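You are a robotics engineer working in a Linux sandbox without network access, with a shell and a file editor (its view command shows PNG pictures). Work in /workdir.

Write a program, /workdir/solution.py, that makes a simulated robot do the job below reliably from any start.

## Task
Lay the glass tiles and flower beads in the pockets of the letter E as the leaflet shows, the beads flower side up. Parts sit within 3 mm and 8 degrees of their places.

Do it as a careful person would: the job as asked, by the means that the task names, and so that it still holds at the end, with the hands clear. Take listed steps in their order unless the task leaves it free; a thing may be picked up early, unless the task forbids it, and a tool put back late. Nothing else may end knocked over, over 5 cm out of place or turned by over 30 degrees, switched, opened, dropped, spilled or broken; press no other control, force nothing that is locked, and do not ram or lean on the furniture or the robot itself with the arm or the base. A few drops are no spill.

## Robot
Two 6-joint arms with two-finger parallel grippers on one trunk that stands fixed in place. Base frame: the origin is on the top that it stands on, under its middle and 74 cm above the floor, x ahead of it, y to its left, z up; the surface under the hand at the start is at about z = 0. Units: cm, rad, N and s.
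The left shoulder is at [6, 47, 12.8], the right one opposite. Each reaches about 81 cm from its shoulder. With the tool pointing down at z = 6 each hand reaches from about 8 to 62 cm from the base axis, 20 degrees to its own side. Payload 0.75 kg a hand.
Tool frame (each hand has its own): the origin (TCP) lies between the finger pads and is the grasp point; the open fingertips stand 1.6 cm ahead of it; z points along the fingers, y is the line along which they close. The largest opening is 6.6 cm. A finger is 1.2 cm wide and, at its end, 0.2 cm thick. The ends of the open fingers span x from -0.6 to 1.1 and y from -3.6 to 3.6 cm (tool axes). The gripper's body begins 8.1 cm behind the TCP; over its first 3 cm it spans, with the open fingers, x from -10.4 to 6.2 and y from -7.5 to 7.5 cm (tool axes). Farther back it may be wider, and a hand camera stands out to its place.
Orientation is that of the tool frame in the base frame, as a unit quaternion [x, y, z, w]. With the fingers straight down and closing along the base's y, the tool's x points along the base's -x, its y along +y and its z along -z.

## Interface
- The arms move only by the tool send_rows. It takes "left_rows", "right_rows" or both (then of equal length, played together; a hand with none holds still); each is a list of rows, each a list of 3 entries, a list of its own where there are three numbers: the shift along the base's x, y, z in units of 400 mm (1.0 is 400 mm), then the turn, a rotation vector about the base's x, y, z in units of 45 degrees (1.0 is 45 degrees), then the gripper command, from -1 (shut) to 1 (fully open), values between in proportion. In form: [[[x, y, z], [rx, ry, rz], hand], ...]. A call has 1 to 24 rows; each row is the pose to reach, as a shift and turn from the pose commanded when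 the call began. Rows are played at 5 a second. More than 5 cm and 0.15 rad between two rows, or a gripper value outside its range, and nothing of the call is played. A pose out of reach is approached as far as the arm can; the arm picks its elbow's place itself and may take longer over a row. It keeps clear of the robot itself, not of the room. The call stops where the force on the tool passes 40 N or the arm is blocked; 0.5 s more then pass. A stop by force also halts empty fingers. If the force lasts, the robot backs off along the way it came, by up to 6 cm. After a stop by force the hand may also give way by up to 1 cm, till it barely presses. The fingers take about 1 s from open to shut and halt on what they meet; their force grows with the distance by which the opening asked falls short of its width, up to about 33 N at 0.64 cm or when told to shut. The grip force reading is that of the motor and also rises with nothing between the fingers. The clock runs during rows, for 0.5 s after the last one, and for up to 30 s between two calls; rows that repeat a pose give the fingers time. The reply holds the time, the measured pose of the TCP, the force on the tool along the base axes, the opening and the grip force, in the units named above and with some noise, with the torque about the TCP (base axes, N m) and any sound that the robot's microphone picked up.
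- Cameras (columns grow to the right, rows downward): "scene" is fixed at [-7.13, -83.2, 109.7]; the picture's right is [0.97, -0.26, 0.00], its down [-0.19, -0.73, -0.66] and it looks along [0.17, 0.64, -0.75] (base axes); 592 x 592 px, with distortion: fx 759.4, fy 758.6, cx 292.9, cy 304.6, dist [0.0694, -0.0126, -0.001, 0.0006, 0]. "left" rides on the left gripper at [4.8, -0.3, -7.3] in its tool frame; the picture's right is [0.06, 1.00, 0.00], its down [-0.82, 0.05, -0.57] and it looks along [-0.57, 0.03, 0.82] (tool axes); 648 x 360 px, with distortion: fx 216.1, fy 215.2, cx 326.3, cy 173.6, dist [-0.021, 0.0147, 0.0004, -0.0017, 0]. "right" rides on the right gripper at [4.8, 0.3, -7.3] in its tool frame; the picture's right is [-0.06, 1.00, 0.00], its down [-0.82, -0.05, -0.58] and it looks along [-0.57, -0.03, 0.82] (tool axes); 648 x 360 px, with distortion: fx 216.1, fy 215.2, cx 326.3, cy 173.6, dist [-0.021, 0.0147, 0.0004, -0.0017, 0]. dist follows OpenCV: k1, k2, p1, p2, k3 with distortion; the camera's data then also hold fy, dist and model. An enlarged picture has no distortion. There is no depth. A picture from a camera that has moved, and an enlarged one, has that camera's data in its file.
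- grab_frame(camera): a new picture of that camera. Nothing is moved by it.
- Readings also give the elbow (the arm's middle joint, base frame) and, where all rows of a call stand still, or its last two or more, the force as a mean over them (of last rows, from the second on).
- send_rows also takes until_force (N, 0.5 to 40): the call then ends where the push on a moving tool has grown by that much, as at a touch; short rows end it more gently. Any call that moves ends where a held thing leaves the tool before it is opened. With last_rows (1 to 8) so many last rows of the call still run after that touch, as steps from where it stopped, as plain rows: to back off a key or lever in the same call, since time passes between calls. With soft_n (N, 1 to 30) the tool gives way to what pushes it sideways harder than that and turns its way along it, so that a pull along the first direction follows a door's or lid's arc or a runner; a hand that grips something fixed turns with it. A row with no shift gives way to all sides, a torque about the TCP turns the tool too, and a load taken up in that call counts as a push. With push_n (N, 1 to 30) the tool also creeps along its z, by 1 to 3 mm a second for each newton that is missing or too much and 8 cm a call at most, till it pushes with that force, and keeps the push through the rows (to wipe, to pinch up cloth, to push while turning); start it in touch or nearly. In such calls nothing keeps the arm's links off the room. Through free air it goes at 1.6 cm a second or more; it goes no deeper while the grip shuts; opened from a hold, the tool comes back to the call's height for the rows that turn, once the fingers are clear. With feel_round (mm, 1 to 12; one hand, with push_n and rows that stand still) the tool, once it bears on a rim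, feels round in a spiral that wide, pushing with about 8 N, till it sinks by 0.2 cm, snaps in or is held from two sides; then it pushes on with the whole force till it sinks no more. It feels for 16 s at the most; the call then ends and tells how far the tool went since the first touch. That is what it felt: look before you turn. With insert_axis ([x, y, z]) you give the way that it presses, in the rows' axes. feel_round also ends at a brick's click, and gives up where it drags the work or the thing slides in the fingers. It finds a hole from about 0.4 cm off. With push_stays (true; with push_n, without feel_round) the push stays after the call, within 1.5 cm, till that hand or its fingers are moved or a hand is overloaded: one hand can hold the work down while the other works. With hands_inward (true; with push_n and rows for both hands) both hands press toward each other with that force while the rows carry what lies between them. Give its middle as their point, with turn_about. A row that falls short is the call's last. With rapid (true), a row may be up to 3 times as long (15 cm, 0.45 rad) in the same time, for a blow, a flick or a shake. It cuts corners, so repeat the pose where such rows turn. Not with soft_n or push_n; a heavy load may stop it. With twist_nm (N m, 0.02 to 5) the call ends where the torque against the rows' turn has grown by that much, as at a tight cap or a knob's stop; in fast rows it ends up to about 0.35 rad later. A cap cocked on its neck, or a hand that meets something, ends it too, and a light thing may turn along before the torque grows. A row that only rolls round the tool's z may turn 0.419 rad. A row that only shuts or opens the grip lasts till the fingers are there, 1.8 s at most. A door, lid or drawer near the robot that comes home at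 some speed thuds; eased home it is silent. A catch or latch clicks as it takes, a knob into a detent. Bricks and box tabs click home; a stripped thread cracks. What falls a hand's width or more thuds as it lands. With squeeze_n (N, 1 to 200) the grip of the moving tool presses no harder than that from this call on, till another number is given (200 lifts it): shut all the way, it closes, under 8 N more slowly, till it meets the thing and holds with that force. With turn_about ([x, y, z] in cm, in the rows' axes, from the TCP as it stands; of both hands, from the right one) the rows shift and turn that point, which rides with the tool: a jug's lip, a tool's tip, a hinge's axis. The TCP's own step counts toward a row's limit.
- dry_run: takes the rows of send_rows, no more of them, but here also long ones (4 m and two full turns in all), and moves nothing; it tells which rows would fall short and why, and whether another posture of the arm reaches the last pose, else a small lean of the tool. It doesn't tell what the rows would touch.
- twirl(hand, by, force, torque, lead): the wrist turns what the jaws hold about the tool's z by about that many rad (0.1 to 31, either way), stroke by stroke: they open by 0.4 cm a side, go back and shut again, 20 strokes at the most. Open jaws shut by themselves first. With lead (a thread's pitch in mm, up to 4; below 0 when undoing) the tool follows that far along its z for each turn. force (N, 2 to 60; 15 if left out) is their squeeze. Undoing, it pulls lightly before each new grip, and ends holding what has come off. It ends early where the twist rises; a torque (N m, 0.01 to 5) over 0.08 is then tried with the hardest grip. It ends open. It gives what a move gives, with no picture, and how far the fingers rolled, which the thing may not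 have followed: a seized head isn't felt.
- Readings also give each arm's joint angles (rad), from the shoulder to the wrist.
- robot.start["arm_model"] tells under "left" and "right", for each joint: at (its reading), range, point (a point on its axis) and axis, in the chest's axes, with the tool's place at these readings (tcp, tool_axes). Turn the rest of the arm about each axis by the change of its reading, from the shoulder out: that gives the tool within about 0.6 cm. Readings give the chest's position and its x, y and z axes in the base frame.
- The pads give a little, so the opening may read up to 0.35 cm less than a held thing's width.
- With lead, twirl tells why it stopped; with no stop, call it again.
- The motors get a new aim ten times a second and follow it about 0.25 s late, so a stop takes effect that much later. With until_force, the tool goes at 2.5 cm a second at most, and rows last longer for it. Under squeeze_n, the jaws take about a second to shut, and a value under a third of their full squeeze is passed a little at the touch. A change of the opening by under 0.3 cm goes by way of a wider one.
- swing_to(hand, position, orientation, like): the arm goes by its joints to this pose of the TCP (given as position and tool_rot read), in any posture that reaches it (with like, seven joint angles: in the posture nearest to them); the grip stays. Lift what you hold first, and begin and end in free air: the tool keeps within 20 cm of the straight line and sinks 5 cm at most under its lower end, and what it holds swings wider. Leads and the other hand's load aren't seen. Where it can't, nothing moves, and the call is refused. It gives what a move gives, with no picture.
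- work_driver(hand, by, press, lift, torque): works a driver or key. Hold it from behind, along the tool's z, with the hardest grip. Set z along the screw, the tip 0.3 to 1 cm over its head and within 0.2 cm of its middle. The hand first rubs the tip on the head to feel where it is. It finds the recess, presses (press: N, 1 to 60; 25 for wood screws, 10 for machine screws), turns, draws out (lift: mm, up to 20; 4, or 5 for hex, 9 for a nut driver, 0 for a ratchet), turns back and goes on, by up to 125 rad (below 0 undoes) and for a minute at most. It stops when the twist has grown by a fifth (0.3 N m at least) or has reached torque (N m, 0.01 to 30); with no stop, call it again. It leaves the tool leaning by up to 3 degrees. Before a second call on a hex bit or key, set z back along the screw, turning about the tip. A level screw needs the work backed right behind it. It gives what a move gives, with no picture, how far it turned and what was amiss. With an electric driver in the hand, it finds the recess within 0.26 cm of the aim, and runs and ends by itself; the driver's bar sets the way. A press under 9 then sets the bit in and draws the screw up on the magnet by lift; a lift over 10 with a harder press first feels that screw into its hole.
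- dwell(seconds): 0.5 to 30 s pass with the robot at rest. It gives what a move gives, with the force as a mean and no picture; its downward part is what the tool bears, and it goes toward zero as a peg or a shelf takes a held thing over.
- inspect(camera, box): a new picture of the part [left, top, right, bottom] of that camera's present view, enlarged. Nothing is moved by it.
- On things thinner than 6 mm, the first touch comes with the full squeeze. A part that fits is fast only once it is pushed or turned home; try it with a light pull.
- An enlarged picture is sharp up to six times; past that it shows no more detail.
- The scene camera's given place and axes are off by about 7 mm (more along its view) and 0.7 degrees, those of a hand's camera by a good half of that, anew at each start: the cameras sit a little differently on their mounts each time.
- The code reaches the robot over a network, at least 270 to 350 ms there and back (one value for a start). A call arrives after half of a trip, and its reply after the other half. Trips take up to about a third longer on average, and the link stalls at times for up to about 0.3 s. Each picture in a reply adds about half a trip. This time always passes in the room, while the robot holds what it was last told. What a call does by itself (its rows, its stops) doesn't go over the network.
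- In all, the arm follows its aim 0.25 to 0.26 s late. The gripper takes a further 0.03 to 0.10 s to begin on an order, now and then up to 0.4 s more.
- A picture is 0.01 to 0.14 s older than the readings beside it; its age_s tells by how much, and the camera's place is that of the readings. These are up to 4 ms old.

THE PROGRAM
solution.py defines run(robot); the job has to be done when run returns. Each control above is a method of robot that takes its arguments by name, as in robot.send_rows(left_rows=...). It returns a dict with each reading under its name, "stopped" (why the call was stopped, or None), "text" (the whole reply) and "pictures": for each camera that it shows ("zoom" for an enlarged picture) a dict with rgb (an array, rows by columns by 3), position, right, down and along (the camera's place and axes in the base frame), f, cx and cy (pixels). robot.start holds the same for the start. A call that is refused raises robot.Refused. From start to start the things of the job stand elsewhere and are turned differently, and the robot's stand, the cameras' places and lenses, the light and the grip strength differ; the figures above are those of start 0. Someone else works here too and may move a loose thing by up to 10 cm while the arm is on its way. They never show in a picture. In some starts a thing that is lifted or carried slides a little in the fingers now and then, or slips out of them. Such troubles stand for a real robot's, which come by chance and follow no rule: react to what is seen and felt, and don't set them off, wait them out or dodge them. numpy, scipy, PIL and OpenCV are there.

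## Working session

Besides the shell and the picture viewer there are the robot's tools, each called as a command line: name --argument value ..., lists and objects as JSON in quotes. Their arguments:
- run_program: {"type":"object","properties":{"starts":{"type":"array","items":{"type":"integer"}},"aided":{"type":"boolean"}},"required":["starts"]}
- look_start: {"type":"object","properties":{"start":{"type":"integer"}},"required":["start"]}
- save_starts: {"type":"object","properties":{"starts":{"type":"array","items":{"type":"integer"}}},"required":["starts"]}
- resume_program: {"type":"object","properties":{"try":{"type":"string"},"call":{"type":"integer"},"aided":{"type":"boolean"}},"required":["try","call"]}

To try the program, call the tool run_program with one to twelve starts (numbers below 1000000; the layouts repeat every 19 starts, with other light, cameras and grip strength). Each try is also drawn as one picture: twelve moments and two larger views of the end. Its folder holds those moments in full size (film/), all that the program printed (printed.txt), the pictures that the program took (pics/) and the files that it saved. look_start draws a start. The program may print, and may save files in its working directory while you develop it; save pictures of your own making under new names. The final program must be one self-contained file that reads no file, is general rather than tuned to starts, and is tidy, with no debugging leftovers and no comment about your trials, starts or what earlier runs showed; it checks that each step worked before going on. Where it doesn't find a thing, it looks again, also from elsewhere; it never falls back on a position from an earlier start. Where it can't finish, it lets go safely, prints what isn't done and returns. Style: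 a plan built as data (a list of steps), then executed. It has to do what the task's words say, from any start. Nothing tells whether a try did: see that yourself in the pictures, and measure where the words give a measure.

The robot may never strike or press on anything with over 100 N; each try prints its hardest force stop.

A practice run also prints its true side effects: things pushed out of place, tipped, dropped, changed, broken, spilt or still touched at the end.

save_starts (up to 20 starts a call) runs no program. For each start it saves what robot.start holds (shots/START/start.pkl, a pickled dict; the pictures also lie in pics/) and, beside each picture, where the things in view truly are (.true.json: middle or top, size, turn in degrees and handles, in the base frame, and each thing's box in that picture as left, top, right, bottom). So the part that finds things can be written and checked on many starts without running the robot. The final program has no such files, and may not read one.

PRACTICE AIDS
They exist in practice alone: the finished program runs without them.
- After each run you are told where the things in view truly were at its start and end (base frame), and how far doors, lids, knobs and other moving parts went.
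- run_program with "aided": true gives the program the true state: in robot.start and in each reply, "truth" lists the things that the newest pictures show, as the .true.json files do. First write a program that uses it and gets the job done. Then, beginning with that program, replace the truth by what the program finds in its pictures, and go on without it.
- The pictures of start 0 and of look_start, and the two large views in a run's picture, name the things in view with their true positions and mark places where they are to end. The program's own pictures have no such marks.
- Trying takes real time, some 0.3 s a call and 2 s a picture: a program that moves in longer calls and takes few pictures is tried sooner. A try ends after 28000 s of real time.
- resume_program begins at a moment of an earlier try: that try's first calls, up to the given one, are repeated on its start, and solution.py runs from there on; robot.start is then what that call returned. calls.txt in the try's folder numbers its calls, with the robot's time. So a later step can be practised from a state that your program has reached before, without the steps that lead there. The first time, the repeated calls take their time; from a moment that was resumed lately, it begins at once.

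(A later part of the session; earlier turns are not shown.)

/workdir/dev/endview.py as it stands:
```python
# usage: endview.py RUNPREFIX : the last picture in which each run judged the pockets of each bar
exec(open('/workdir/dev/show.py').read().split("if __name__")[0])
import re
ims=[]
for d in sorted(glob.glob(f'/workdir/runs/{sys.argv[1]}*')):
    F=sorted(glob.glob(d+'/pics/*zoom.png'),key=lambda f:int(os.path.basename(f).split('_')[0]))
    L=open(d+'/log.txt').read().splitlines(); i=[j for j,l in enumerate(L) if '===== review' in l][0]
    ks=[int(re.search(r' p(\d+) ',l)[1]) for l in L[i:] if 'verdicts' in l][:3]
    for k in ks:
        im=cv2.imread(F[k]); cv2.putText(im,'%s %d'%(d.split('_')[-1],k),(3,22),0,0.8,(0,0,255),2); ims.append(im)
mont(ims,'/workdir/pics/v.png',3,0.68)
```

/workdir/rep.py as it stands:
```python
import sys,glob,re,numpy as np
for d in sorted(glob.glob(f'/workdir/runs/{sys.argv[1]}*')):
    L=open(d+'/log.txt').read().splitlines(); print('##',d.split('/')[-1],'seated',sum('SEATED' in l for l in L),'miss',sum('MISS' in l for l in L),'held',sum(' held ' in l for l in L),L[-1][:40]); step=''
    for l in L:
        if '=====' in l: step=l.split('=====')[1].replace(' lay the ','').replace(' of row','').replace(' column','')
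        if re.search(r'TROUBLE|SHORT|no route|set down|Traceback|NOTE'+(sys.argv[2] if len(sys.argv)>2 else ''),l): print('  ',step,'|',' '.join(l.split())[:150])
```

run_program --starts '[28,29,31,34,36,37,46,49,51,52,54,59]'

```text
start 28: the program ran to its end; ended at 713 s after 554 calls; force stops 0; side effects: none; picture: runs/023_start28/film.png
truly, at the start (base frame, cm): pocketed ee letter middle [26.6, -3.9, 1.3], turned -87.0 degrees; glass tile middle [22.7, 20.4, 1.0], turned -34.0 degrees; glass tile middle [21.1, 10.2, 1.0], turned 119.0 degrees; glass tile middle [28.0, 11.3, 1.0], turned -150.0 degrees; flower bead middle [36.3, 31.1, 0.6], turned -102.0 degrees; glass tile middle [10.1, -6.2, 0.6], turned -33.0 degrees; glass tile middle [36.6, 8.5, 0.6], turned -173.0 degrees; flower bead middle [14.2, 32.5, 0.6], turned -96.0 degrees; glass tile middle [16.2, 22.4, 1.0], turned 137.0 degrees; glass tile middle [34.7, -30.1, 0.6], turned 100.0 degrees; flower bead middle [33.5, -40.3, 0.6], turned 88.0 degrees; glass tile middle [16.5, -28.4, 1.0], turned -168.0 degrees; glass tile middle [1.9, -29.1, 0.6], turned -67.0 degrees; glass tile middle [8.4, -14.9, 0.6], turned 47.0 degrees; glass tile middle [2.3, -13.0, 0.6], turned -105.0 degrees; glass tile middle [27.5, -26.7, 1.0], turned 95.0 degrees
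truly, at the end (base frame, cm): pocketed ee letter middle [26.7, -4.1, 1.3], turned -87.0 degrees; glass tile middle [17.7, -6.1, 2.7], turned -87.0 degrees; glass tile middle [23.4, 0.2, 2.7], turned 93.0 degrees; glass tile middle [35.3, 0.9, 2.7], turned -177.0 degrees; flower bead middle [17.9, -9.1, 2.7], turned -177.0 degrees; glass tile middle [32.4, 0.7, 2.7], turned -87.0 degrees; glass tile middle [29.4, 0.6, 2.7], turned -177.0 degrees; flower bead middle [26.9, -8.5, 2.7], turned 48.0 degrees; glass tile middle [26.6, -2.6, 2.7], turned 93.0 degrees; glass tile middle [17.4, -0.1, 2.7], turned -177.0 degrees; flower bead middle [26.4, 0.3, 2.7], turned 93.0 degrees; glass tile middle [35.6, -2.2, 2.7], turned -177.0 degrees; glass tile middle [20.5, 0.0, 2.7], turned -87.0 degrees; glass tile middle [26.7, -5.7, 2.7], turned 93.0 degrees; glass tile middle [17.6, -3.0, 2.7], turned -177.0 degrees; glass tile middle [35.7, -5.1, 2.7], turned -177.0 degrees

start 29: the program ran to its end; ended at 736 s after 605 calls; force stops 0; side effects: none; picture: runs/023_start29/film.png
truly, at the start (base frame, cm): pocketed ee letter middle [34.0, 11.2, 1.3], turned 96.0 degrees; glass tile middle [25.5, 24.6, 1.0], turned -178.0 degrees; glass tile middle [47.4, 24.7, 0.6], turned -11.0 degrees; glass tile middle [28.1, 37.4, 1.0], turned -13.0 degrees; flower bead middle [37.0, 24.4, 1.0], turned 137.0 degrees; glass tile middle [40.0, 46.2, 0.6], turned -179.0 degrees; glass tile middle [47.1, 41.4, 0.6], turned -3.0 degrees; flower bead middle [34.2, 35.2, 1.0], turned -150.0 degrees; glass tile middle [31.1, 48.3, 0.6], turned -101.0 degrees; glass tile middle [34.6, -21.4, 0.6], turned -68.0 degrees; flower bead middle [45.8, -18.8,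 0.6], turned 93.0 degrees; glass tile middle [46.6, 0.4, 0.6], turned -44.0 degrees; glass tile middle [32.6, 0.8, 0.6], turned -87.0 degrees; glass tile middle [57.1, -12.9, 0.6], turned -108.0 degrees; glass tile middle [17.3, 13.9, 0.6], turned 143.0 degrees; glass tile middle [40.3, -13.4, 1.0], turned 167.0 degrees
truly, at the end (base frame, cm): pocketed ee letter middle [34.4, 11.5, 1.3], turned 97.0 degrees; glass tile middle [43.7, 8.1, 2.7], turned -173.0 degrees; glass tile middle [31.9, 6.8, 2.7], turned 7.0 degrees; glass tile middle [34.2, 13.0, 2.7], turned -84.0 degrees; flower bead middle [24.9, 15.0, 2.7], turned 97.0 degrees; glass tile middle [29.0, 6.3, 2.7], turned -173.0 degrees; glass tile middle [43.5, 11.0, 2.7], turned -84.0 degrees; flower bead middle [33.8, 16.1, 2.7], turned 142.0 degrees; glass tile middle [40.9, 7.7, 2.7], turned -83.0 degrees; glass tile middle [25.2, 11.9, 2.7], turned 7.0 degrees; flower bead middle [34.8, 6.9, 2.7], turned 52.0 degrees; glass tile middle [25.7, 9.0, 2.7], turned -83.0 degrees; glass tile middle [34.4, 10.1, 2.7], turned -83.0 degrees; glass tile middle [43.1, 14.1, 2.7], turned 96.0 degrees; glass tile middle [37.8, 7.5, 2.7], turned 97.0 degrees; glass tile middle [26.0, 6.1, 2.7], turned -174.0 degrees

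start 31: the program ran to its end; ended at 754 s after 563 calls; force stops 0; side effects: none; picture: runs/023_start31/film.png
truly, at the start (base frame, cm): pocketed ee letter middle [35.7, 0.7, 1.3], turned -87.0 degrees; glass tile middle [11.0, 5.3, 0.6], turned 80.0 degrees; glass tile middle [16.0, 27.9, 0.6], turned 100.0 degrees; glass tile middle [27.8, 19.0, 1.0], turned 73.0 degrees; flower bead middle [30.8, 14.1, 1.0], turned 144.0 degrees; glass tile middle [44.4, 20.3, 0.6], turned -23.0 degrees; glass tile middle [13.7, 15.8, 0.6], turned 84.0 degrees; flower bead middle [35.9, 34.6, 0.6], turned 7.0 degrees; glass tile middle [46.1, 34.0, 0.6], turned -145.0 degrees; glass tile middle [40.9, -18.8, 1.0], turned 174.0 degrees; flower bead middle [21.1, -7.2, 0.6], turned 165.0 degrees; glass tile middle [25.0, -32.9, 0.6], turned 52.0 degrees; glass tile middle [10.8, -14.6, 0.6], turned 65.0 degrees; glass tile middle [28.3, -16.2, 1.0], turned 133.0 degrees; glass tile middle [50.9, -17.6, 0.6], turned -1.0 degrees; glass tile middle [19.8, -19.8, 0.6], turned 77.0 degrees
truly, at the end (base frame, cm): pocketed ee letter middle [35.9, 0.8, 1.3], turned -86.0 degrees; glass tile middle [26.7, 4.8, 2.7], turned 94.0 degrees; glass tile middle [38.6, 5.5, 2.7], turned 94.0 degrees; glass tile middle [44.6, 5.9, 2.7], turned 4.0 degrees; flower bead middle [27.2, -4.2, 2.7], turned 93.0 degrees; glass tile middle [41.7, 5.6, 2.7], turned 4.0 degrees; glass tile middle [44.8, 2.9, 2.7], turned 93.0 degrees; flower bead middle [35.6, 5.3, 2.7], turned 49.0 degrees; glass tile middle [29.6, 4.8, 2.7], turned 3.0 degrees; glass tile middle [44.9, -0.2, 2.7], turned -86.0 degrees; flower bead middle [36.3, -3.7, 2.7], turned -176.0 degrees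; glass tile middle [26.8, 1.6, 2.7], turned 94.0 degrees; glass tile middle [35.8, 2.2, 2.7], turned 94.0 degrees; glass tile middle [36.0, -0.8, 2.7], turned -176.0 degrees; glass tile middle [32.6, 5.0, 2.7], turned 94.0 degrees; glass tile middle [27.1, -1.3, 2.7], turned 94.0 degrees

start 34: the program ran to its end; ended at 926 s after 755 calls; force stops 0; side effects: none; picture: runs/023_start34/film.png
truly, at the start (base frame, cm): pocketed ee letter middle [35.0, 0.0, 1.3], turned -90.0 degrees; glass tile middle [50.7, 21.1, 0.6], turned -110.0 degrees; glass tile middle [17.0, 14.7, 0.6], turned -77.0 degrees; glass tile middle [37.0, 33.7, 0.6], turned 98.0 degrees; flower bead middle [40.3, 16.1, 1.0], turned -45.0 degrees; glass tile middle [45.8, 10.3, 0.6], turned -142.0 degrees; glass tile middle [45.7, -11.7, 0.6], turned 69.0 degrees; flower bead middle [29.0, 19.7, 1.0], turned 144.0 degrees; glass tile middle [34.3, 16.2, 1.0], turned -71.0 degrees; glass tile middle [20.2, 3.9, 0.6], turned -171.0 degrees; flower bead middle [25.5, -9.4, 0.6], turned -81.0 degrees; glass tile middle [16.1, -3.6, 0.6], turned -97.0 degrees; glass tile middle [39.2, -39.3, 0.6], turned -98.0 degrees; glass tile middle [17.0, -19.9, 0.6], turned -23.0 degrees; glass tile middle [38.7, 9.1, 0.6], turned 83.0 degrees; glass tile middle [19.0, -27.4, 0.6], turned -23.0 degrees
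truly, at the end (base frame, cm): pocketed ee letter middle [35.4, 0.2, 1.3], turned -91.0 degrees; glass tile middle [26.3, -1.1, 2.7], turned -91.0 degrees; glass tile middle [32.4, 4.8, 2.7], turned -92.0 degrees; glass tile middle [44.5, 4.4, 2.7], turned -2.0 degrees; flower bead middle [26.3, -4.0, 2.7], turned -91.0 degrees; glass tile middle [41.4, 4.6, 2.7], turned -1.0 degrees; glass tile middle [26.4, 1.9, 2.7], turned -2.0 degrees; flower bead middle [35.4, 4.6, 2.7], turned 178.0 degrees; glass tile middle [35.4, 1.8, 2.7], turned -91.0 degrees; glass tile middle [35.3, -1.3, 2.7], turned 178.0 degrees; flower bead middle [35.2, -4.3, 2.7], turned -92.0 degrees; glass tile middle [38.4, 4.7, 2.7], turned -91.0 degrees; glass tile middle [29.5, 4.9, 2.7], turned -91.0 degrees; glass tile middle [44.2, -1.6, 2.7], turned -1.0 degrees; glass tile middle [44.3, 1.5, 2.7], turned 89.0 degrees; glass tile middle [26.5, 5.0, 2.7], turned -1.0 degrees

start 36: the program ran to its end; ended at 757 s after 608 calls; force stops 0; side effects: none; picture: runs/023_start36/film.png
truly, at the start (base frame, cm): pocketed ee letter middle [30.8, -1.6, 1.3], turned 90.0 degrees; glass tile middle [11.5, -1.2, 0.6], turned -36.0 degrees; glass tile middle [10.3, 5.3, 0.6], turned 129.0 degrees; glass tile middle [9.9, 17.6, 0.6], turned 38.0 degrees; flower bead middle [24.3, 31.7, 0.6], turned -79.0 degrees; glass tile middle [12.8, 35.8, 0.6], turned 148.0 degrees; glass tile middle [9.0, 27.1, 0.6], turned 144.0 degrees; flower bead middle [39.9, 19.6, 0.6], turned -88.0 degrees; glass tile middle [24.5, 36.2, 0.6], turned -118.0 degrees; glass tile middle [13.9, -7.7, 0.6], turned -29.0 degrees; flower bead middle [37.2, -23.0, 0.6], turned 15.0 degrees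; glass tile middle [26.7, 15.5, 1.0], turned -168.0 degrees; glass tile middle [36.5, -34.0, 0.6], turned 39.0 degrees; glass tile middle [21.4, -19.4, 1.0], turned 28.0 degrees; glass tile middle [38.4, 12.0, 0.6], turned 72.0 degrees; glass tile middle [3.3, -25.0, 0.6], turned 143.0 degrees
truly, at the end (base frame, cm): pocketed ee letter middle [31.1, -1.4, 1.3], turned 89.0 degrees; glass tile middle [40.1, 0.1, 2.7], turned 89.0 degrees; glass tile middle [40.0, -3.1, 2.7], turned 89.0 degrees; glass tile middle [22.1, 0.2, 2.7], turned -1.0 degrees; flower bead middle [40.1, 3.1, 2.7], turned -91.0 degrees; glass tile middle [37.1, -5.9, 2.7], turned 0.0 degrees; glass tile middle [22.1, -2.9, 2.7], turned 180.0 degrees; flower bead middle [31.1, 3.2, 2.7], turned -136.0 degrees; glass tile middle [31.1, -2.9, 2.7], turned 179.0 degrees; glass tile middle [31.1, 0.1, 2.7], turned -91.0 degrees; flower bead middle [31.0, -5.9, 2.7], turned -91.0 degrees; glass tile middle [28.1, -5.9, 2.7], turned 180.0 degrees; glass tile middle [25.0, -5.9, 2.7], turned -1.0 degrees; glass tile middle [40.0, -6.0, 2.7], turned 90.0 degrees; glass tile middle [34.0, -5.9, 2.7], turned -1.0 degrees; glass tile middle [22.1, -5.9, 2.7], turned 89.0 degrees

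start 37: the program ran to its end; ended at 692 s after 544 calls; force stops 0; side effects: none; picture: runs/023_start37/film.png
truly, at the start (base frame, cm): pocketed ee letter middle [38.2, 11.2, 1.3], turned -90.0 degrees; glass tile middle [51.1, 31.4, 0.6], turned -147.0 degrees; glass tile middle [35.4, 49.2, 0.6], turned 130.0 degrees; glass tile middle [39.3, -4.5, 1.0], turned 64.0 degrees; flower bead middle [26.4, 27.4, 1.0], turned 66.0 degrees; glass tile middle [18.6, 40.2, 0.6], turned 106.0 degrees; glass tile middle [42.7, 36.5, 1.0], turned -5.0 degrees; flower bead middle [18.6, 29.9, 0.6], turned -31.0 degrees; glass tile middle [52.0, 1.1, 0.6], turned 113.0 degrees; glass tile middle [17.7, -6.1, 0.6], turned -151.0 degrees; flower bead middle [12.4, -9.9, 0.6], turned -7.0 degrees; glass tile middle [12.3, 12.5, 0.6], turned -21.0 degrees; glass tile middle [28.1, -5.3, 1.0], turned 60.0 degrees; glass tile middle [25.5, -25.3, 0.6], turned 22.0 degrees; glass tile middle [33.7, -3.1, 1.0], turned -83.0 degrees; glass tile middle [35.1, -23.5, 0.6], turned -56.0 degrees
truly, at the end (base frame, cm): pocketed ee letter middle [38.6, 11.2, 1.3], turned -88.0 degrees; glass tile middle [29.5, 15.4, 2.7], turned 92.0 degrees; glass tile middle [47.5, 13.0, 2.7], turned 2.0 degrees; glass tile middle [47.7, 10.1, 2.7], turned 91.0 degrees; flower bead middle [47.7, 7.1, 2.7], turned 1.0 degrees; glass tile middle [32.5, 15.4, 2.7], turned 92.0 degrees; glass tile middle [41.5, 15.7, 2.7], turned 2.0 degrees; flower bead middle [38.4, 15.7, 2.7], turned 47.0 degrees; glass tile middle [44.5, 16.0, 2.7], turned -178.0 degrees; glass tile middle [47.5, 16.0, 2.7], turned -88.0 degrees; flower bead middle [38.7, 6.7, 2.7], turned 2.0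 degrees; glass tile middle [29.6, 12.3, 2.7], turned 2.0 degrees; glass tile middle [38.5, 12.7, 2.7], turned 2.0 degrees; glass tile middle [38.7, 9.6, 2.7], turned -88.0 degrees; glass tile middle [35.5, 15.5, 2.7], turned -88.0 degrees; glass tile middle [29.6, 9.3, 2.7], turned 2.0 degrees

start 46: the program ran to its end; ended at 617 s after 496 calls; force stops 0; side effects: none; picture: runs/023_start46/film.png
truly, at the start (base frame, cm): pocketed ee letter middle [33.0, 11.2, 1.3], turned -85.0 degrees; glass tile middle [32.5, 33.7, 1.0], turned 175.0 degrees; glass tile middle [21.2, 42.6, 0.6], turned 101.0 degrees; glass tile middle [35.1, 23.2, 1.0], turned -128.0 degrees; flower bead middle [32.2, 44.0, 0.6], turned 21.0 degrees; glass tile middle [20.3, 26.4, 1.0], turned -164.0 degrees; glass tile middle [14.3, 30.9, 0.6], turned -35.0 degrees; flower bead middle [43.0, 34.2, 0.6], turned -21.0 degrees; glass tile middle [43.6, 43.3, 0.6], turned 85.0 degrees; glass tile middle [26.1, -26.4, 0.6], turned -83.0 degrees; flower bead middle [45.3, -23.0, 0.6], turned 111.0 degrees; glass tile middle [42.7, -10.0, 0.6], turned -170.0 degrees; glass tile middle [32.8, -4.7, 1.0], turned -151.0 degrees; glass tile middle [6.1, -19.2, 0.6], turned -108.0 degrees; glass tile middle [10.1, -8.7, 0.6], turned -78.0 degrees; glass tile middle [26.3, -21.2, 0.6], turned 1.0 degrees
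truly, at the end (base frame, cm): pocketed ee letter middle [33.9, 10.6, 1.3], turned -82.0 degrees; glass tile middle [42.2, 16.2, 2.7], turned 98.0 degrees; glass tile middle [36.3, 15.4, 2.7], turned 8.0 degrees; glass tile middle [43.0, 10.4, 2.7], turned -172.0 degrees; flower bead middle [43.3, 7.4, 2.7], turned -37.0 degrees; glass tile middle [27.3, 14.2, 2.7], turned -82.0 degrees; glass tile middle [42.6, 13.3, 2.7], turned -82.0 degrees; flower bead middle [33.4, 15.2, 2.7], turned -79.0 degrees; glass tile middle [39.2, 15.9, 2.7], turned 8.0 degrees; glass tile middle [24.5, 13.9, 2.7], turned 8.0 degrees; flower bead middle [34.4, 6.2, 2.7], turned -167.0 degrees; glass tile middle [24.8, 11.0, 2.7], turned -82.0 degrees; glass tile middle [33.7, 12.1, 2.7], turned -172.0 degrees; glass tile middle [34.1, 9.2, 2.7], turned -82.0 degrees; glass tile middle [30.4, 14.6, 2.7], turned -83.0 degrees; glass tile middle [25.2, 7.9, 2.7], turned 7.0 degrees

start 49: the program ran to its end; ended at 835 s after 630 calls; force stops 0; side effects: none; picture: runs/023_start49/film.png
truly, at the start (base frame, cm): pocketed ee letter middle [30.0, 0.0, 1.3], turned -90.0 degrees; glass tile middle [2.6, 17.1, 0.6], turned 73.0 degrees; glass tile middle [9.0, 26.3, 0.6], turned 136.0 degrees; glass tile middle [20.8, 27.1, 1.0], turned 138.0 degrees; flower bead middle [12.6, -8.0, 0.6], turned -169.0 degrees; glass tile middle [18.1, 35.5, 0.6], turned -62.0 degrees; glass tile middle [13.0, 34.0, 0.6], turned 145.0 degrees; flower bead middle [24.6, 34.8, 0.6], turned 154.0 degrees; glass tile middle [43.4, 17.2, 0.6], turned 19.0 degrees; glass tile middle [13.1, 17.1, 0.6], turned -165.0 degrees; flower bead middle [33.8, -24.0, 1.0], turned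 48.0 degrees; glass tile middle [32.2, -34.0, 0.6], turned 59.0 degrees; glass tile middle [44.5, -15.5, 0.6], turned 0.0 degrees; glass tile middle [12.6, -0.4, 0.6], turned 26.0 degrees; glass tile middle [18.4, -32.2, 0.6], turned 4.0 degrees; glass tile middle [27.1, -33.7, 0.6], turned -125.0 degrees
truly, at the end (base frame, cm): pocketed ee letter middle [30.8, 0.2, 1.3], turned -90.0 degrees; glass tile middle [21.8, 4.6, 2.7], turned 90.0 degrees; glass tile middle [33.7, 4.7, 2.7], turned 90.0 degrees; glass tile middle [21.8, -1.3, 2.7], turned 90.0 degrees; flower bead middle [21.8, -4.3, 2.7], turned 179.0 degrees; glass tile middle [24.8, 4.6, 2.7], turned 0.0 degrees; glass tile middle [27.7, 4.7, 2.7], turned 89.0 degrees; flower bead middle [30.7, -4.3, 2.7], turned 89.0 degrees; glass tile middle [36.7, 4.7, 2.7], turned 90.0 degrees; glass tile middle [39.7, 4.7, 2.7], turned 180.0 degrees; flower bead middle [30.7, 4.6, 2.7], turned 0.0 degrees; glass tile middle [39.7, 1.6, 2.7], turned 90.0 degrees; glass tile middle [30.7, 1.6, 2.7], turned 0.0 degrees; glass tile middle [39.7, -1.3, 2.7], turned -1.0 degrees; glass tile middle [21.8, 1.6, 2.7], turned 0.0 degrees; glass tile middle [30.7, -1.3, 2.7], turned -90.0 degrees

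start 51: the program ran to its end; ended at 657 s after 524 calls; force stops 0; side effects: none; picture: runs/023_start51/film.png
truly, at the start (base frame, cm): pocketed ee letter middle [25.0, 10.0, 1.3], turned -90.0 degrees; glass tile middle [18.8, 44.7, 0.6], turned 9.0 degrees; glass tile middle [37.3, 46.1, 0.6], turned 2.0 degrees; glass tile middle [23.9, 43.2, 0.6], turned 54.0 degrees; flower bead middle [10.5, 11.3, 0.6], turned -84.0 degrees; glass tile middle [3.0, 14.4, 0.6], turned 138.0 degrees; glass tile middle [41.2, 23.4, 0.6], turned -163.0 degrees; flower bead middle [29.5, 28.4, 1.0], turned 68.0 degrees; glass tile middle [40.7, -1.5, 0.6], turned -65.0 degrees; glass tile middle [26.7, -10.3, 1.0], turned -168.0 degrees; flower bead middle [6.0, -8.0, 0.6], turned 107.0 degrees; glass tile middle [22.3, -8.5, 1.0], turned -178.0 degrees; glass tile middle [36.0, -6.5, 0.6], turned -24.0 degrees; glass tile middle [19.6, 24.4, 1.0], turned -136.0 degrees; glass tile middle [40.5, 14.7, 0.6], turned 169.0 degrees; glass tile middle [41.6, -17.5, 0.6], turned -149.0 degrees
truly, at the end (base frame, cm): pocketed ee letter middle [25.1, 9.9, 1.3], turned -90.0 degrees; glass tile middle [16.1, 14.5, 2.7], turned -91.0 degrees; glass tile middle [34.2, 11.3, 2.7], turned -90.0 degrees; glass tile middle [34.1, 14.5, 2.7], turned 90.0 degrees; flower bead middle [34.0, 5.5, 2.7], turned -91.0 degrees; glass tile middle [19.2, 14.4, 2.7], turned -180.0 degrees; glass tile middle [28.1, 14.5, 2.7], turned -90.0 degrees; flower bead middle [25.1, 14.4, 2.7], turned 90.0 degrees; glass tile middle [25.2, 11.3, 2.7], turned -90.0 degrees; glass tile middle [16.1, 8.4, 2.7], turned 179.0 degrees; flower bead middle [25.1, 5.4, 2.7], turned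 89.0 degrees; glass tile middle [22.1, 14.4, 2.7], turned 180.0 degrees; glass tile middle [31.2, 14.4, 2.7], turned 0.0 degrees; glass tile middle [34.1, 8.4, 2.7], turned 180.0 degrees; glass tile middle [16.2, 11.4, 2.7], turned 180.0 degrees; glass tile middle [25.1, 8.4, 2.7], turned -91.0 degrees

start 52: the program ran to its end; ended at 664 s after 515 calls; force stops 0; side effects: none; picture: runs/023_start52/film.png
truly, at the start (base frame, cm): pocketed ee letter middle [30.0, -10.0, 1.3], turned -90.0 degrees; glass tile middle [25.3, 17.4, 1.0], turned 90.0 degrees; glass tile middle [42.9, -0.1, 0.6], turned 164.0 degrees; glass tile middle [11.7, 20.4, 0.6], turned -136.0 degrees; flower bead middle [11.2, -2.3, 0.6], turned -160.0 degrees; glass tile middle [11.4, -8.5, 0.6], turned -179.0 degrees; glass tile middle [44.1, 24.5, 0.6], turned -37.0 degrees; flower bead middle [32.0, 3.0, 1.0], turned -141.0 degrees; glass tile middle [43.0, 5.5, 0.6], turned 52.0 degrees; glass tile middle [13.2, -15.9, 0.6], turned -173.0 degrees; flower bead middle [34.5, -26.2, 1.0], turned -171.0 degrees; glass tile middle [27.6, -43.9, 0.6], turned 162.0 degrees; glass tile middle [44.3, -17.8, 0.6], turned -100.0 degrees; glass tile middle [13.3, -27.0, 0.6], turned 36.0 degrees; glass tile middle [8.2, -35.9, 0.6], turned 150.0 degrees; glass tile middle [24.8, -19.2, 0.6], turned 2.0 degrees
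truly, at the end (base frame, cm): pocketed ee letter middle [30.5, -9.9, 1.3], turned -90.0 degrees; glass tile middle [21.5, -11.3, 2.7], turned 90.0 degrees; glass tile middle [33.5, -5.3, 2.7], turned 180.0 degrees; glass tile middle [21.6, -5.3, 2.7], turned 180.0 degrees; flower bead middle [39.4, -14.5, 2.7], turned -135.0 degrees; glass tile middle [30.4, -8.4, 2.7], turned -180.0 degrees; glass tile middle [27.5, -5.3, 2.7], turned -90.0 degrees; flower bead middle [30.5, -14.4, 2.7], turned -90.0 degrees; glass tile middle [24.5, -5.4, 2.7], turned 180.0 degrees; glass tile middle [39.4, -5.5, 2.7], turned 180.0 degrees; flower bead middle [30.4, -5.4, 2.7], turned 134.0 degrees; glass tile middle [39.5, -8.3, 2.7], turned -90.0 degrees; glass tile middle [36.5, -5.4, 2.7], turned -90.0 degrees; glass tile middle [30.4, -11.4, 2.7], turned 90.0 degrees; glass tile middle [21.5, -8.3, 2.7], turned 179.0 degrees; glass tile middle [39.5, -11.3, 2.7], turned 0.0 degrees

start 54: the program ran to its end; ended at 761 s after 586 calls; force stops 0; side effects: none; picture: runs/023_start54/film.png
truly, at the start (base frame, cm): pocketed ee letter middle [24.1, -0.9, 1.3], turned -87.0 degrees; glass tile middle [21.2, 40.0, 0.6], turned 65.0 degrees; glass tile middle [2.3, 11.9, 0.6], turned 89.0 degrees; glass tile middle [32.4, 33.6, 0.6], turned -17.0 degrees; flower bead middle [3.8, 19.8, 0.6], turned 24.0 degrees; glass tile middle [34.0, 22.4, 0.6], turned -126.0 degrees; glass tile middle [19.5, 27.0, 1.0], turned 16.0 degrees; glass tile middle [6.4, 7.9, 0.6], turned -165.0 degrees; glass tile middle [4.4, -23.7, 0.6], turned 74.0 degrees; flower bead middle [-4.8, -7.2, 0.6], turned -117.0 degrees; glass tile middle [28.9, -15.1, 0.6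], turned -73.0 degrees; glass tile middle [20.7, -34.6, 0.6], turned -130.0 degrees; glass tile middle [12.0, 13.1, 1.0], turned 144.0 degrees; glass tile middle [13.1, -26.6, 1.0], turned 87.0 degrees; glass tile middle [33.2, -21.9, 0.6], turned -9.0 degrees; flower bead middle [31.2, 11.1, 0.6], turned -15.0 degrees
truly, at the end (base frame, cm): pocketed ee letter middle [24.4, -0.8, 1.3], turned -88.0 degrees; glass tile middle [33.2, 4.0, 2.7], turned 2.0 degrees; glass tile middle [33.4, 1.0, 2.7], turned -178.0 degrees; glass tile middle [24.4, -2.3, 2.7], turned 2.0 degrees; flower bead middle [15.6, -5.6, 2.7], turned 47.0 degrees; glass tile middle [30.2, 3.9, 2.7], turned 2.0 degrees; glass tile middle [27.2, 3.7, 2.7], turned 2.0 degrees; flower bead middle [24.6, -5.3, 2.7], turned -133.0 degrees; glass tile middle [24.4, 0.7, 2.7], turned -88.0 degrees; glass tile middle [15.3, 3.3, 2.7], turned 92.0 degrees; flower bead middle [24.3, 3.6, 2.7], turned -133.0 degrees; glass tile middle [15.4, 0.4, 2.7], turned 2.0 degrees; glass tile middle [18.3, 3.5, 2.7], turned -178.0 degrees; glass tile middle [15.5, -2.6, 2.7], turned -178.0 degrees; glass tile middle [21.3, 3.6, 2.7], turned 92.0 degrees; glass tile middle [33.5, -2.0, 2.7], turned 2.0 degrees

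start 59: the program ran to its end; ended at 719 s after 570 calls; force stops 0; side effects: none; picture: runs/023_start59/film.png
truly, at the start (base frame, cm): pocketed ee letter middle [40.6, 0.4, 1.3], turned -81.0 degrees; glass tile middle [23.3, -1.8, 0.6], turned -124.0 degrees; glass tile middle [9.3, 8.6, 0.6], turned 140.0 degrees; glass tile middle [50.1, -14.5, 0.6], turned 130.0 degrees; flower bead middle [17.7, -1.6, 0.6], turned 78.0 degrees; glass tile middle [30.3, 36.0, 0.6], turned 47.0 degrees; glass tile middle [19.6, 21.7, 0.6], turned -19.0 degrees; flower bead middle [47.5, 27.1, 0.6], turned 114.0 degrees; glass tile middle [15.9, 31.3, 0.6], turned -146.0 degrees; glass tile middle [43.6, -36.7, 0.6], turned 75.0 degrees; flower bead middle [32.0, -12.9, 1.0], turned 147.0 degrees; glass tile middle [46.5, -19.6, 0.6], turned 1.0 degrees; glass tile middle [36.9, -13.4, 1.0], turned -9.0 degrees; glass tile middle [18.6, -17.6, 0.6], turned 115.0 degrees; glass tile middle [16.0, -30.4, 0.6], turned -77.0 degrees; glass tile middle [11.0, -26.2, 0.6], turned -42.0 degrees
truly, at the end (base frame, cm): pocketed ee letter middle [40.9, 0.4, 1.3], turned -83.0 degrees; glass tile middle [49.2, 6.1, 2.7], turned -173.0 degrees; glass tile middle [49.5, 3.1, 2.7], turned -173.0 degrees; glass tile middle [41.1, -1.0, 2.7], turned 97.0 degrees; flower bead middle [50.3, -2.9, 2.7], turned 53.0 degrees; glass tile middle [46.2, 5.6, 2.7], turned 98.0 degrees; glass tile middle [43.2, 5.2, 2.7], turned 7.0 degrees; flower bead middle [40.2, 4.9, 2.7], turned 143.0 degrees; glass tile middle [34.4, 4.1, 2.7], turned -83.0 degrees; glass tile middle [31.3, 3.6, 2.7], turned -173.0 degrees; flower bead middle [41.5, -4.1, 2.7], turned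 -175.0 degrees; glass tile middle [37.3, 4.4, 2.7], turned 97.0 degrees; glass tile middle [40.7, 1.9, 2.7], turned 7.0 degrees; glass tile middle [50.0, 0.1, 2.7], turned -173.0 degrees; glass tile middle [31.7, 0.7, 2.7], turned 7.0 degrees; glass tile middle [32.1, -2.3, 2.7], turned 7.0 degrees
```

```bash
cd /workdir && ls && mkdir -p dev_023 && cp dev/p*.py dev_023/ && cp solution.py dev_023/solution_dev.py && python3 rep.py 023 | grep -v "no route\|NOTE search" | head -200
```

```text
a1.py
a2.py
a3.py
a4.py
a5.py
build.py
dev
dev_011
dev_014
dev_019
dev_020
drift.py
m1.py
mont.py
pics
push.py
rep.py
runs
shots
solution.py
start0
swings.py
## 023_start28 seated 36 miss 81 held 19  713.1 p192 cpu 49.32
   green tile 7, 3 | 225.5 p60 NOTE unconfirmed (6, 2)
   yellow tile 1, 2 | 261.5 p69 NOTE unconfirmed (0, 1)
   yellow tile 7, 2 | 370.1 p100 NOTE unconfirmed (6, 1)
   blue bead 4, 4 | 464.7 p126 NOTE unconfirmed (3, 3)
    put right the green tile 1, 1 | 687.0 p186 NOTE unconfirmed (0, 0)
    put right the green tile 7, 1 | 691.0 p187 NOTE unconfirmed (6, 0)
    put right the yellow tile 3, 1 | 694.8 p188 NOTE unconfirmed (2, 0)
    put right the yellow tile 5, 1 | 698.1 p189 NOTE unconfirmed (4, 0)
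    put right the blue bead 4, 1 | 701.2 p190 NOTE unconfirmed (3, 0)
    put right the white tile 6, 1 | 704.1 p191 NOTE unconfirmed (5, 0)
## 023_start29 seated 37 miss 75 held 23  735.9 p211 cpu 54.33
   green tile 1, 1 | 73.2 p13 TROUBLE the part is not where it was
   green tile 1, 1 | 105.6 p26 NOTE unconfirmed (0, 0)
   green tile 7, 3 | 296.3 p82 NOTE second descent
   green tile 7, 3 | 304.2 p84 set down [13. -3. 0.] [44.52 1.41 0.76 0.27 -0.39] 0.00
   yellow tile 5, 1 | 455.6 p125 NOTE unconfirmed (4, 0)
   yellow tile 7, 2 | 492.7 p137 NOTE unconfirmed (6, 1)
   red bead 1, 4 | 586.9 p166 NOTE unconfirmed (0, 3)
   white tile 6, 1 | 709.2 p205 NOTE unconfirmed (5, 0)
    put right the blue bead 4, 4 | 725.6 p209 NOTE unconfirmed (3, 3)
    put right the red bead 1, 4 | 728.8 p210 NOTE unconfirmed (0, 3)
## 023_start31 seated 34 miss 88 held 24  753.5 p200 cpu 51.01
   green tile 1, 1 | 83.0 p14 NOTE poor hold
   green tile 1, 1 | 83.0 p14 set down [10. 12. 0.] [35.17 -1.46 0.31 -0.05 0.19] 0.00
   green tile 7, 3 | 252.3 p56 TROUBLE the part is not where it was
   white tile 2, 1 | 627.1 p169 NOTE unconfirmed (1, 0)
    put right the green tile 7, 3 | 740.0 p198 NOTE unconfirmed (6, 2)
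    put right the red bead 7, 4 | 744.1 p199 NOTE unconfirmed (6, 3)
## 023_start34 seated 36 miss 113 held 27  925.6 p270 cpu 67.44
   green tile 7, 3 | 277.4 p80 NOTE unconfirmed (6, 2)
   yellow tile 3, 1 | 355.2 p106 NOTE unconfirmed (2, 0)
   yellow tile 5, 1 | 388.9 p118 NOTE unconfirmed (4, 0)
   white tile 2, 1 | 668.3 p195 TROUBLE the part has swung in the fingers
   white tile 2, 1 | 711.9 p216 TROUBLE the part does not go into its pocket
   white tile 2, 1 | 714.9 p216 set down [10. 15. 0.] [32.43 -1.45 0.49 -0.13 0.18] 0.00
   white tile 2, 1 | 760.3 p230 NOTE unconfirmed (1, 0)
    put right the green tile 7, 1 | 913.4 p268 NOTE unconfirmed (6, 0)
    put right the white tile 6, 1 | 917.2 p269 NOTE unconfirmed (5, 0)
## 023_start36 seated 33 miss 87 held 16  756.6 p210 cpu 52.82
   yellow tile 1, 2 | 291.2 p74 NOTE unconfirmed (0, 1)
   red bead 1, 4 | 478.1 p131 NOTE second descent
    put right the blue bead 4, 4 | 745.2 p208 NOTE unconfirmed (3, 3)
    put right the red bead 1, 4 | 748.5 p209 NOTE unconfirmed (0, 3)
## 023_start37 seated 34 miss 87 held 16  691.9 p192 cpu 45.77
   green tile 1, 1 | 101.2 p22 NOTE unconfirmed (0, 0)
   yellow tile 7, 2 | 391.2 p104 NOTE unconfirmed (6, 1)
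   white tile 2, 1 | 564.6 p154 NOTE second descent
    put right the green tile 7, 1 | 680.2 p190 NOTE unconfirmed (6, 0)
    put right the white tile 6, 1 | 684.1 p191 NOTE unconfirmed (5, 0)
## 023_start46 seated 33 miss 74 held 16  616.8 p170 cpu 43.88
   yellow tile 3, 1 | 271.3 p78 NOTE unconfirmed (2, 0)
    put right the yellow tile 3, 1 | 589.3 p168 NOTE unconfirmed (2, 0)
    put right the red bead 7, 4 | 600.6 p169 NOTE unconfirmed (6, 3)
## 023_start49 seated 36 miss 85 held 18  835.2 p215 cpu 56.86
   yellow tile 5, 1 | 470.4 p120 NOTE unconfirmed (4, 0)
   blue bead 4, 1 | 529.5 p134 TROUBLE the part is not where it was
   blue bead 4, 1 | 564.0 p144 NOTE unconfirmed (3, 0)
   white tile 6, 1 | 795.0 p208 NOTE unconfirmed (5, 0)
    put right the blue bead 4, 4 | 818.4 p212 NOTE unconfirmed (3, 3)
    put right the red bead 1, 4 | 822.6 p213 NOTE unconfirmed (0, 3)
    put right the red bead 7, 4 | 826.2 p214 NOTE unconfirmed (6, 3)
## 023_start51 seated 33 miss 82 held 17  656.8 p186 cpu 47.09
    put right the green tile 7, 1 | 637.2 p182 NOTE unconfirmed (6, 0)
    put right the yellow tile 1, 2 | 641.2 p183 NOTE unconfirmed (0, 1)
    put right the blue bead 4, 1 | 645.0 p184 NOTE unconfirmed (3, 0)
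    put right the white tile 6, 1 | 648.8 p185 NOTE unconfirmed (5, 0)
## 023_start52 seated 32 miss 84 held 18  664.3 p182 cpu 45.89
   yellow tile 7, 2 | 361.8 p96 pick right yellow [ 7.62 -35.91 -0.04] [11.76 1.41 0.71 -0.35 -0.56] 5.08 3.70 NOTE offset
    put right the green tile 7, 1 | 646.0 p180 NOTE unconfirmed (6, 0)
    put right the blue bead 4, 4 | 649.5 p181 NOTE unconfirmed (3, 3)
## 023_start54 seated 37 miss 78 held 17  760.7 p198 cpu 54.99
   yellow tile 1, 2 | 277.4 p70 NOTE unconfirmed (0, 1)
   yellow tile 5, 1 | 339.8 p84 NOTE poor hold
   yellow tile 5, 1 | 339.8 p84 set down [ 13. -15. 0.] [32.76 1.36 0.28 0.26 0.2 ] 0.00
   yellow tile 5, 1 | 380.9 p95 NOTE unconfirmed (4, 0)
   blue bead 4, 1 | 457.0 p117 NOTE unconfirmed (3, 0)
   blue bead 4, 4 | 547.8 p140 NOTE unconfirmed (3, 3)
    put right the blue bead 4, 4 | 744.6 p195 NOTE unconfirmed (3, 3)
    put right the red bead 1, 4 | 748.7 p196 NOTE unconfirmed (0, 3)
    put right the red bead 7, 4 | 752.2 p197 NOTE unconfirmed (6, 3)
## 023_start59 seated 33 miss 96 held 19  719.1 p203 cpu 48.94
   green tile 1, 3 | 113.5 p24 NOTE poor hold
   green tile 1, 3 | 113.5 p24 set down [22. 3. 0.] [46.86 -1.22 1.37 1.37 0.75] 0.28
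   green tile 1, 3 | 119.5 p26 NOTE poor hold
   green tile 4, 3 | 168.6 p38 SHORT [-17.76 -47.95 16.04 0.27 -0.3 1.4 ] None clock: 168.6
   green tile 4, 3 | 168.6 p38 TROUBLE the hand did not get where it was sent
   yellow tile 1, 2 | 321.3 p84 NOTE unconfirmed (0, 1)
    put right the green tile 7, 1 | 699.6 p199 NOTE unconfirmed (6, 0)
    put right the yellow tile 3, 1 | 703.4 p200 NOTE unconfirmed (2, 0)
    put right the blue bead 4, 1 | 707.2 p201 NOTE unconfirmed (3, 0)
    put right the white tile 6, 1 | 710.3 p202 NOTE unconfirmed (5, 0)
```

```bash
cd /workdir && python3 dev/endview.py 023; ls -la pics/v.png
```

```text
-rw-r--r-- 1 agent agent 5962942 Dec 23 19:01 pics/v.png
```

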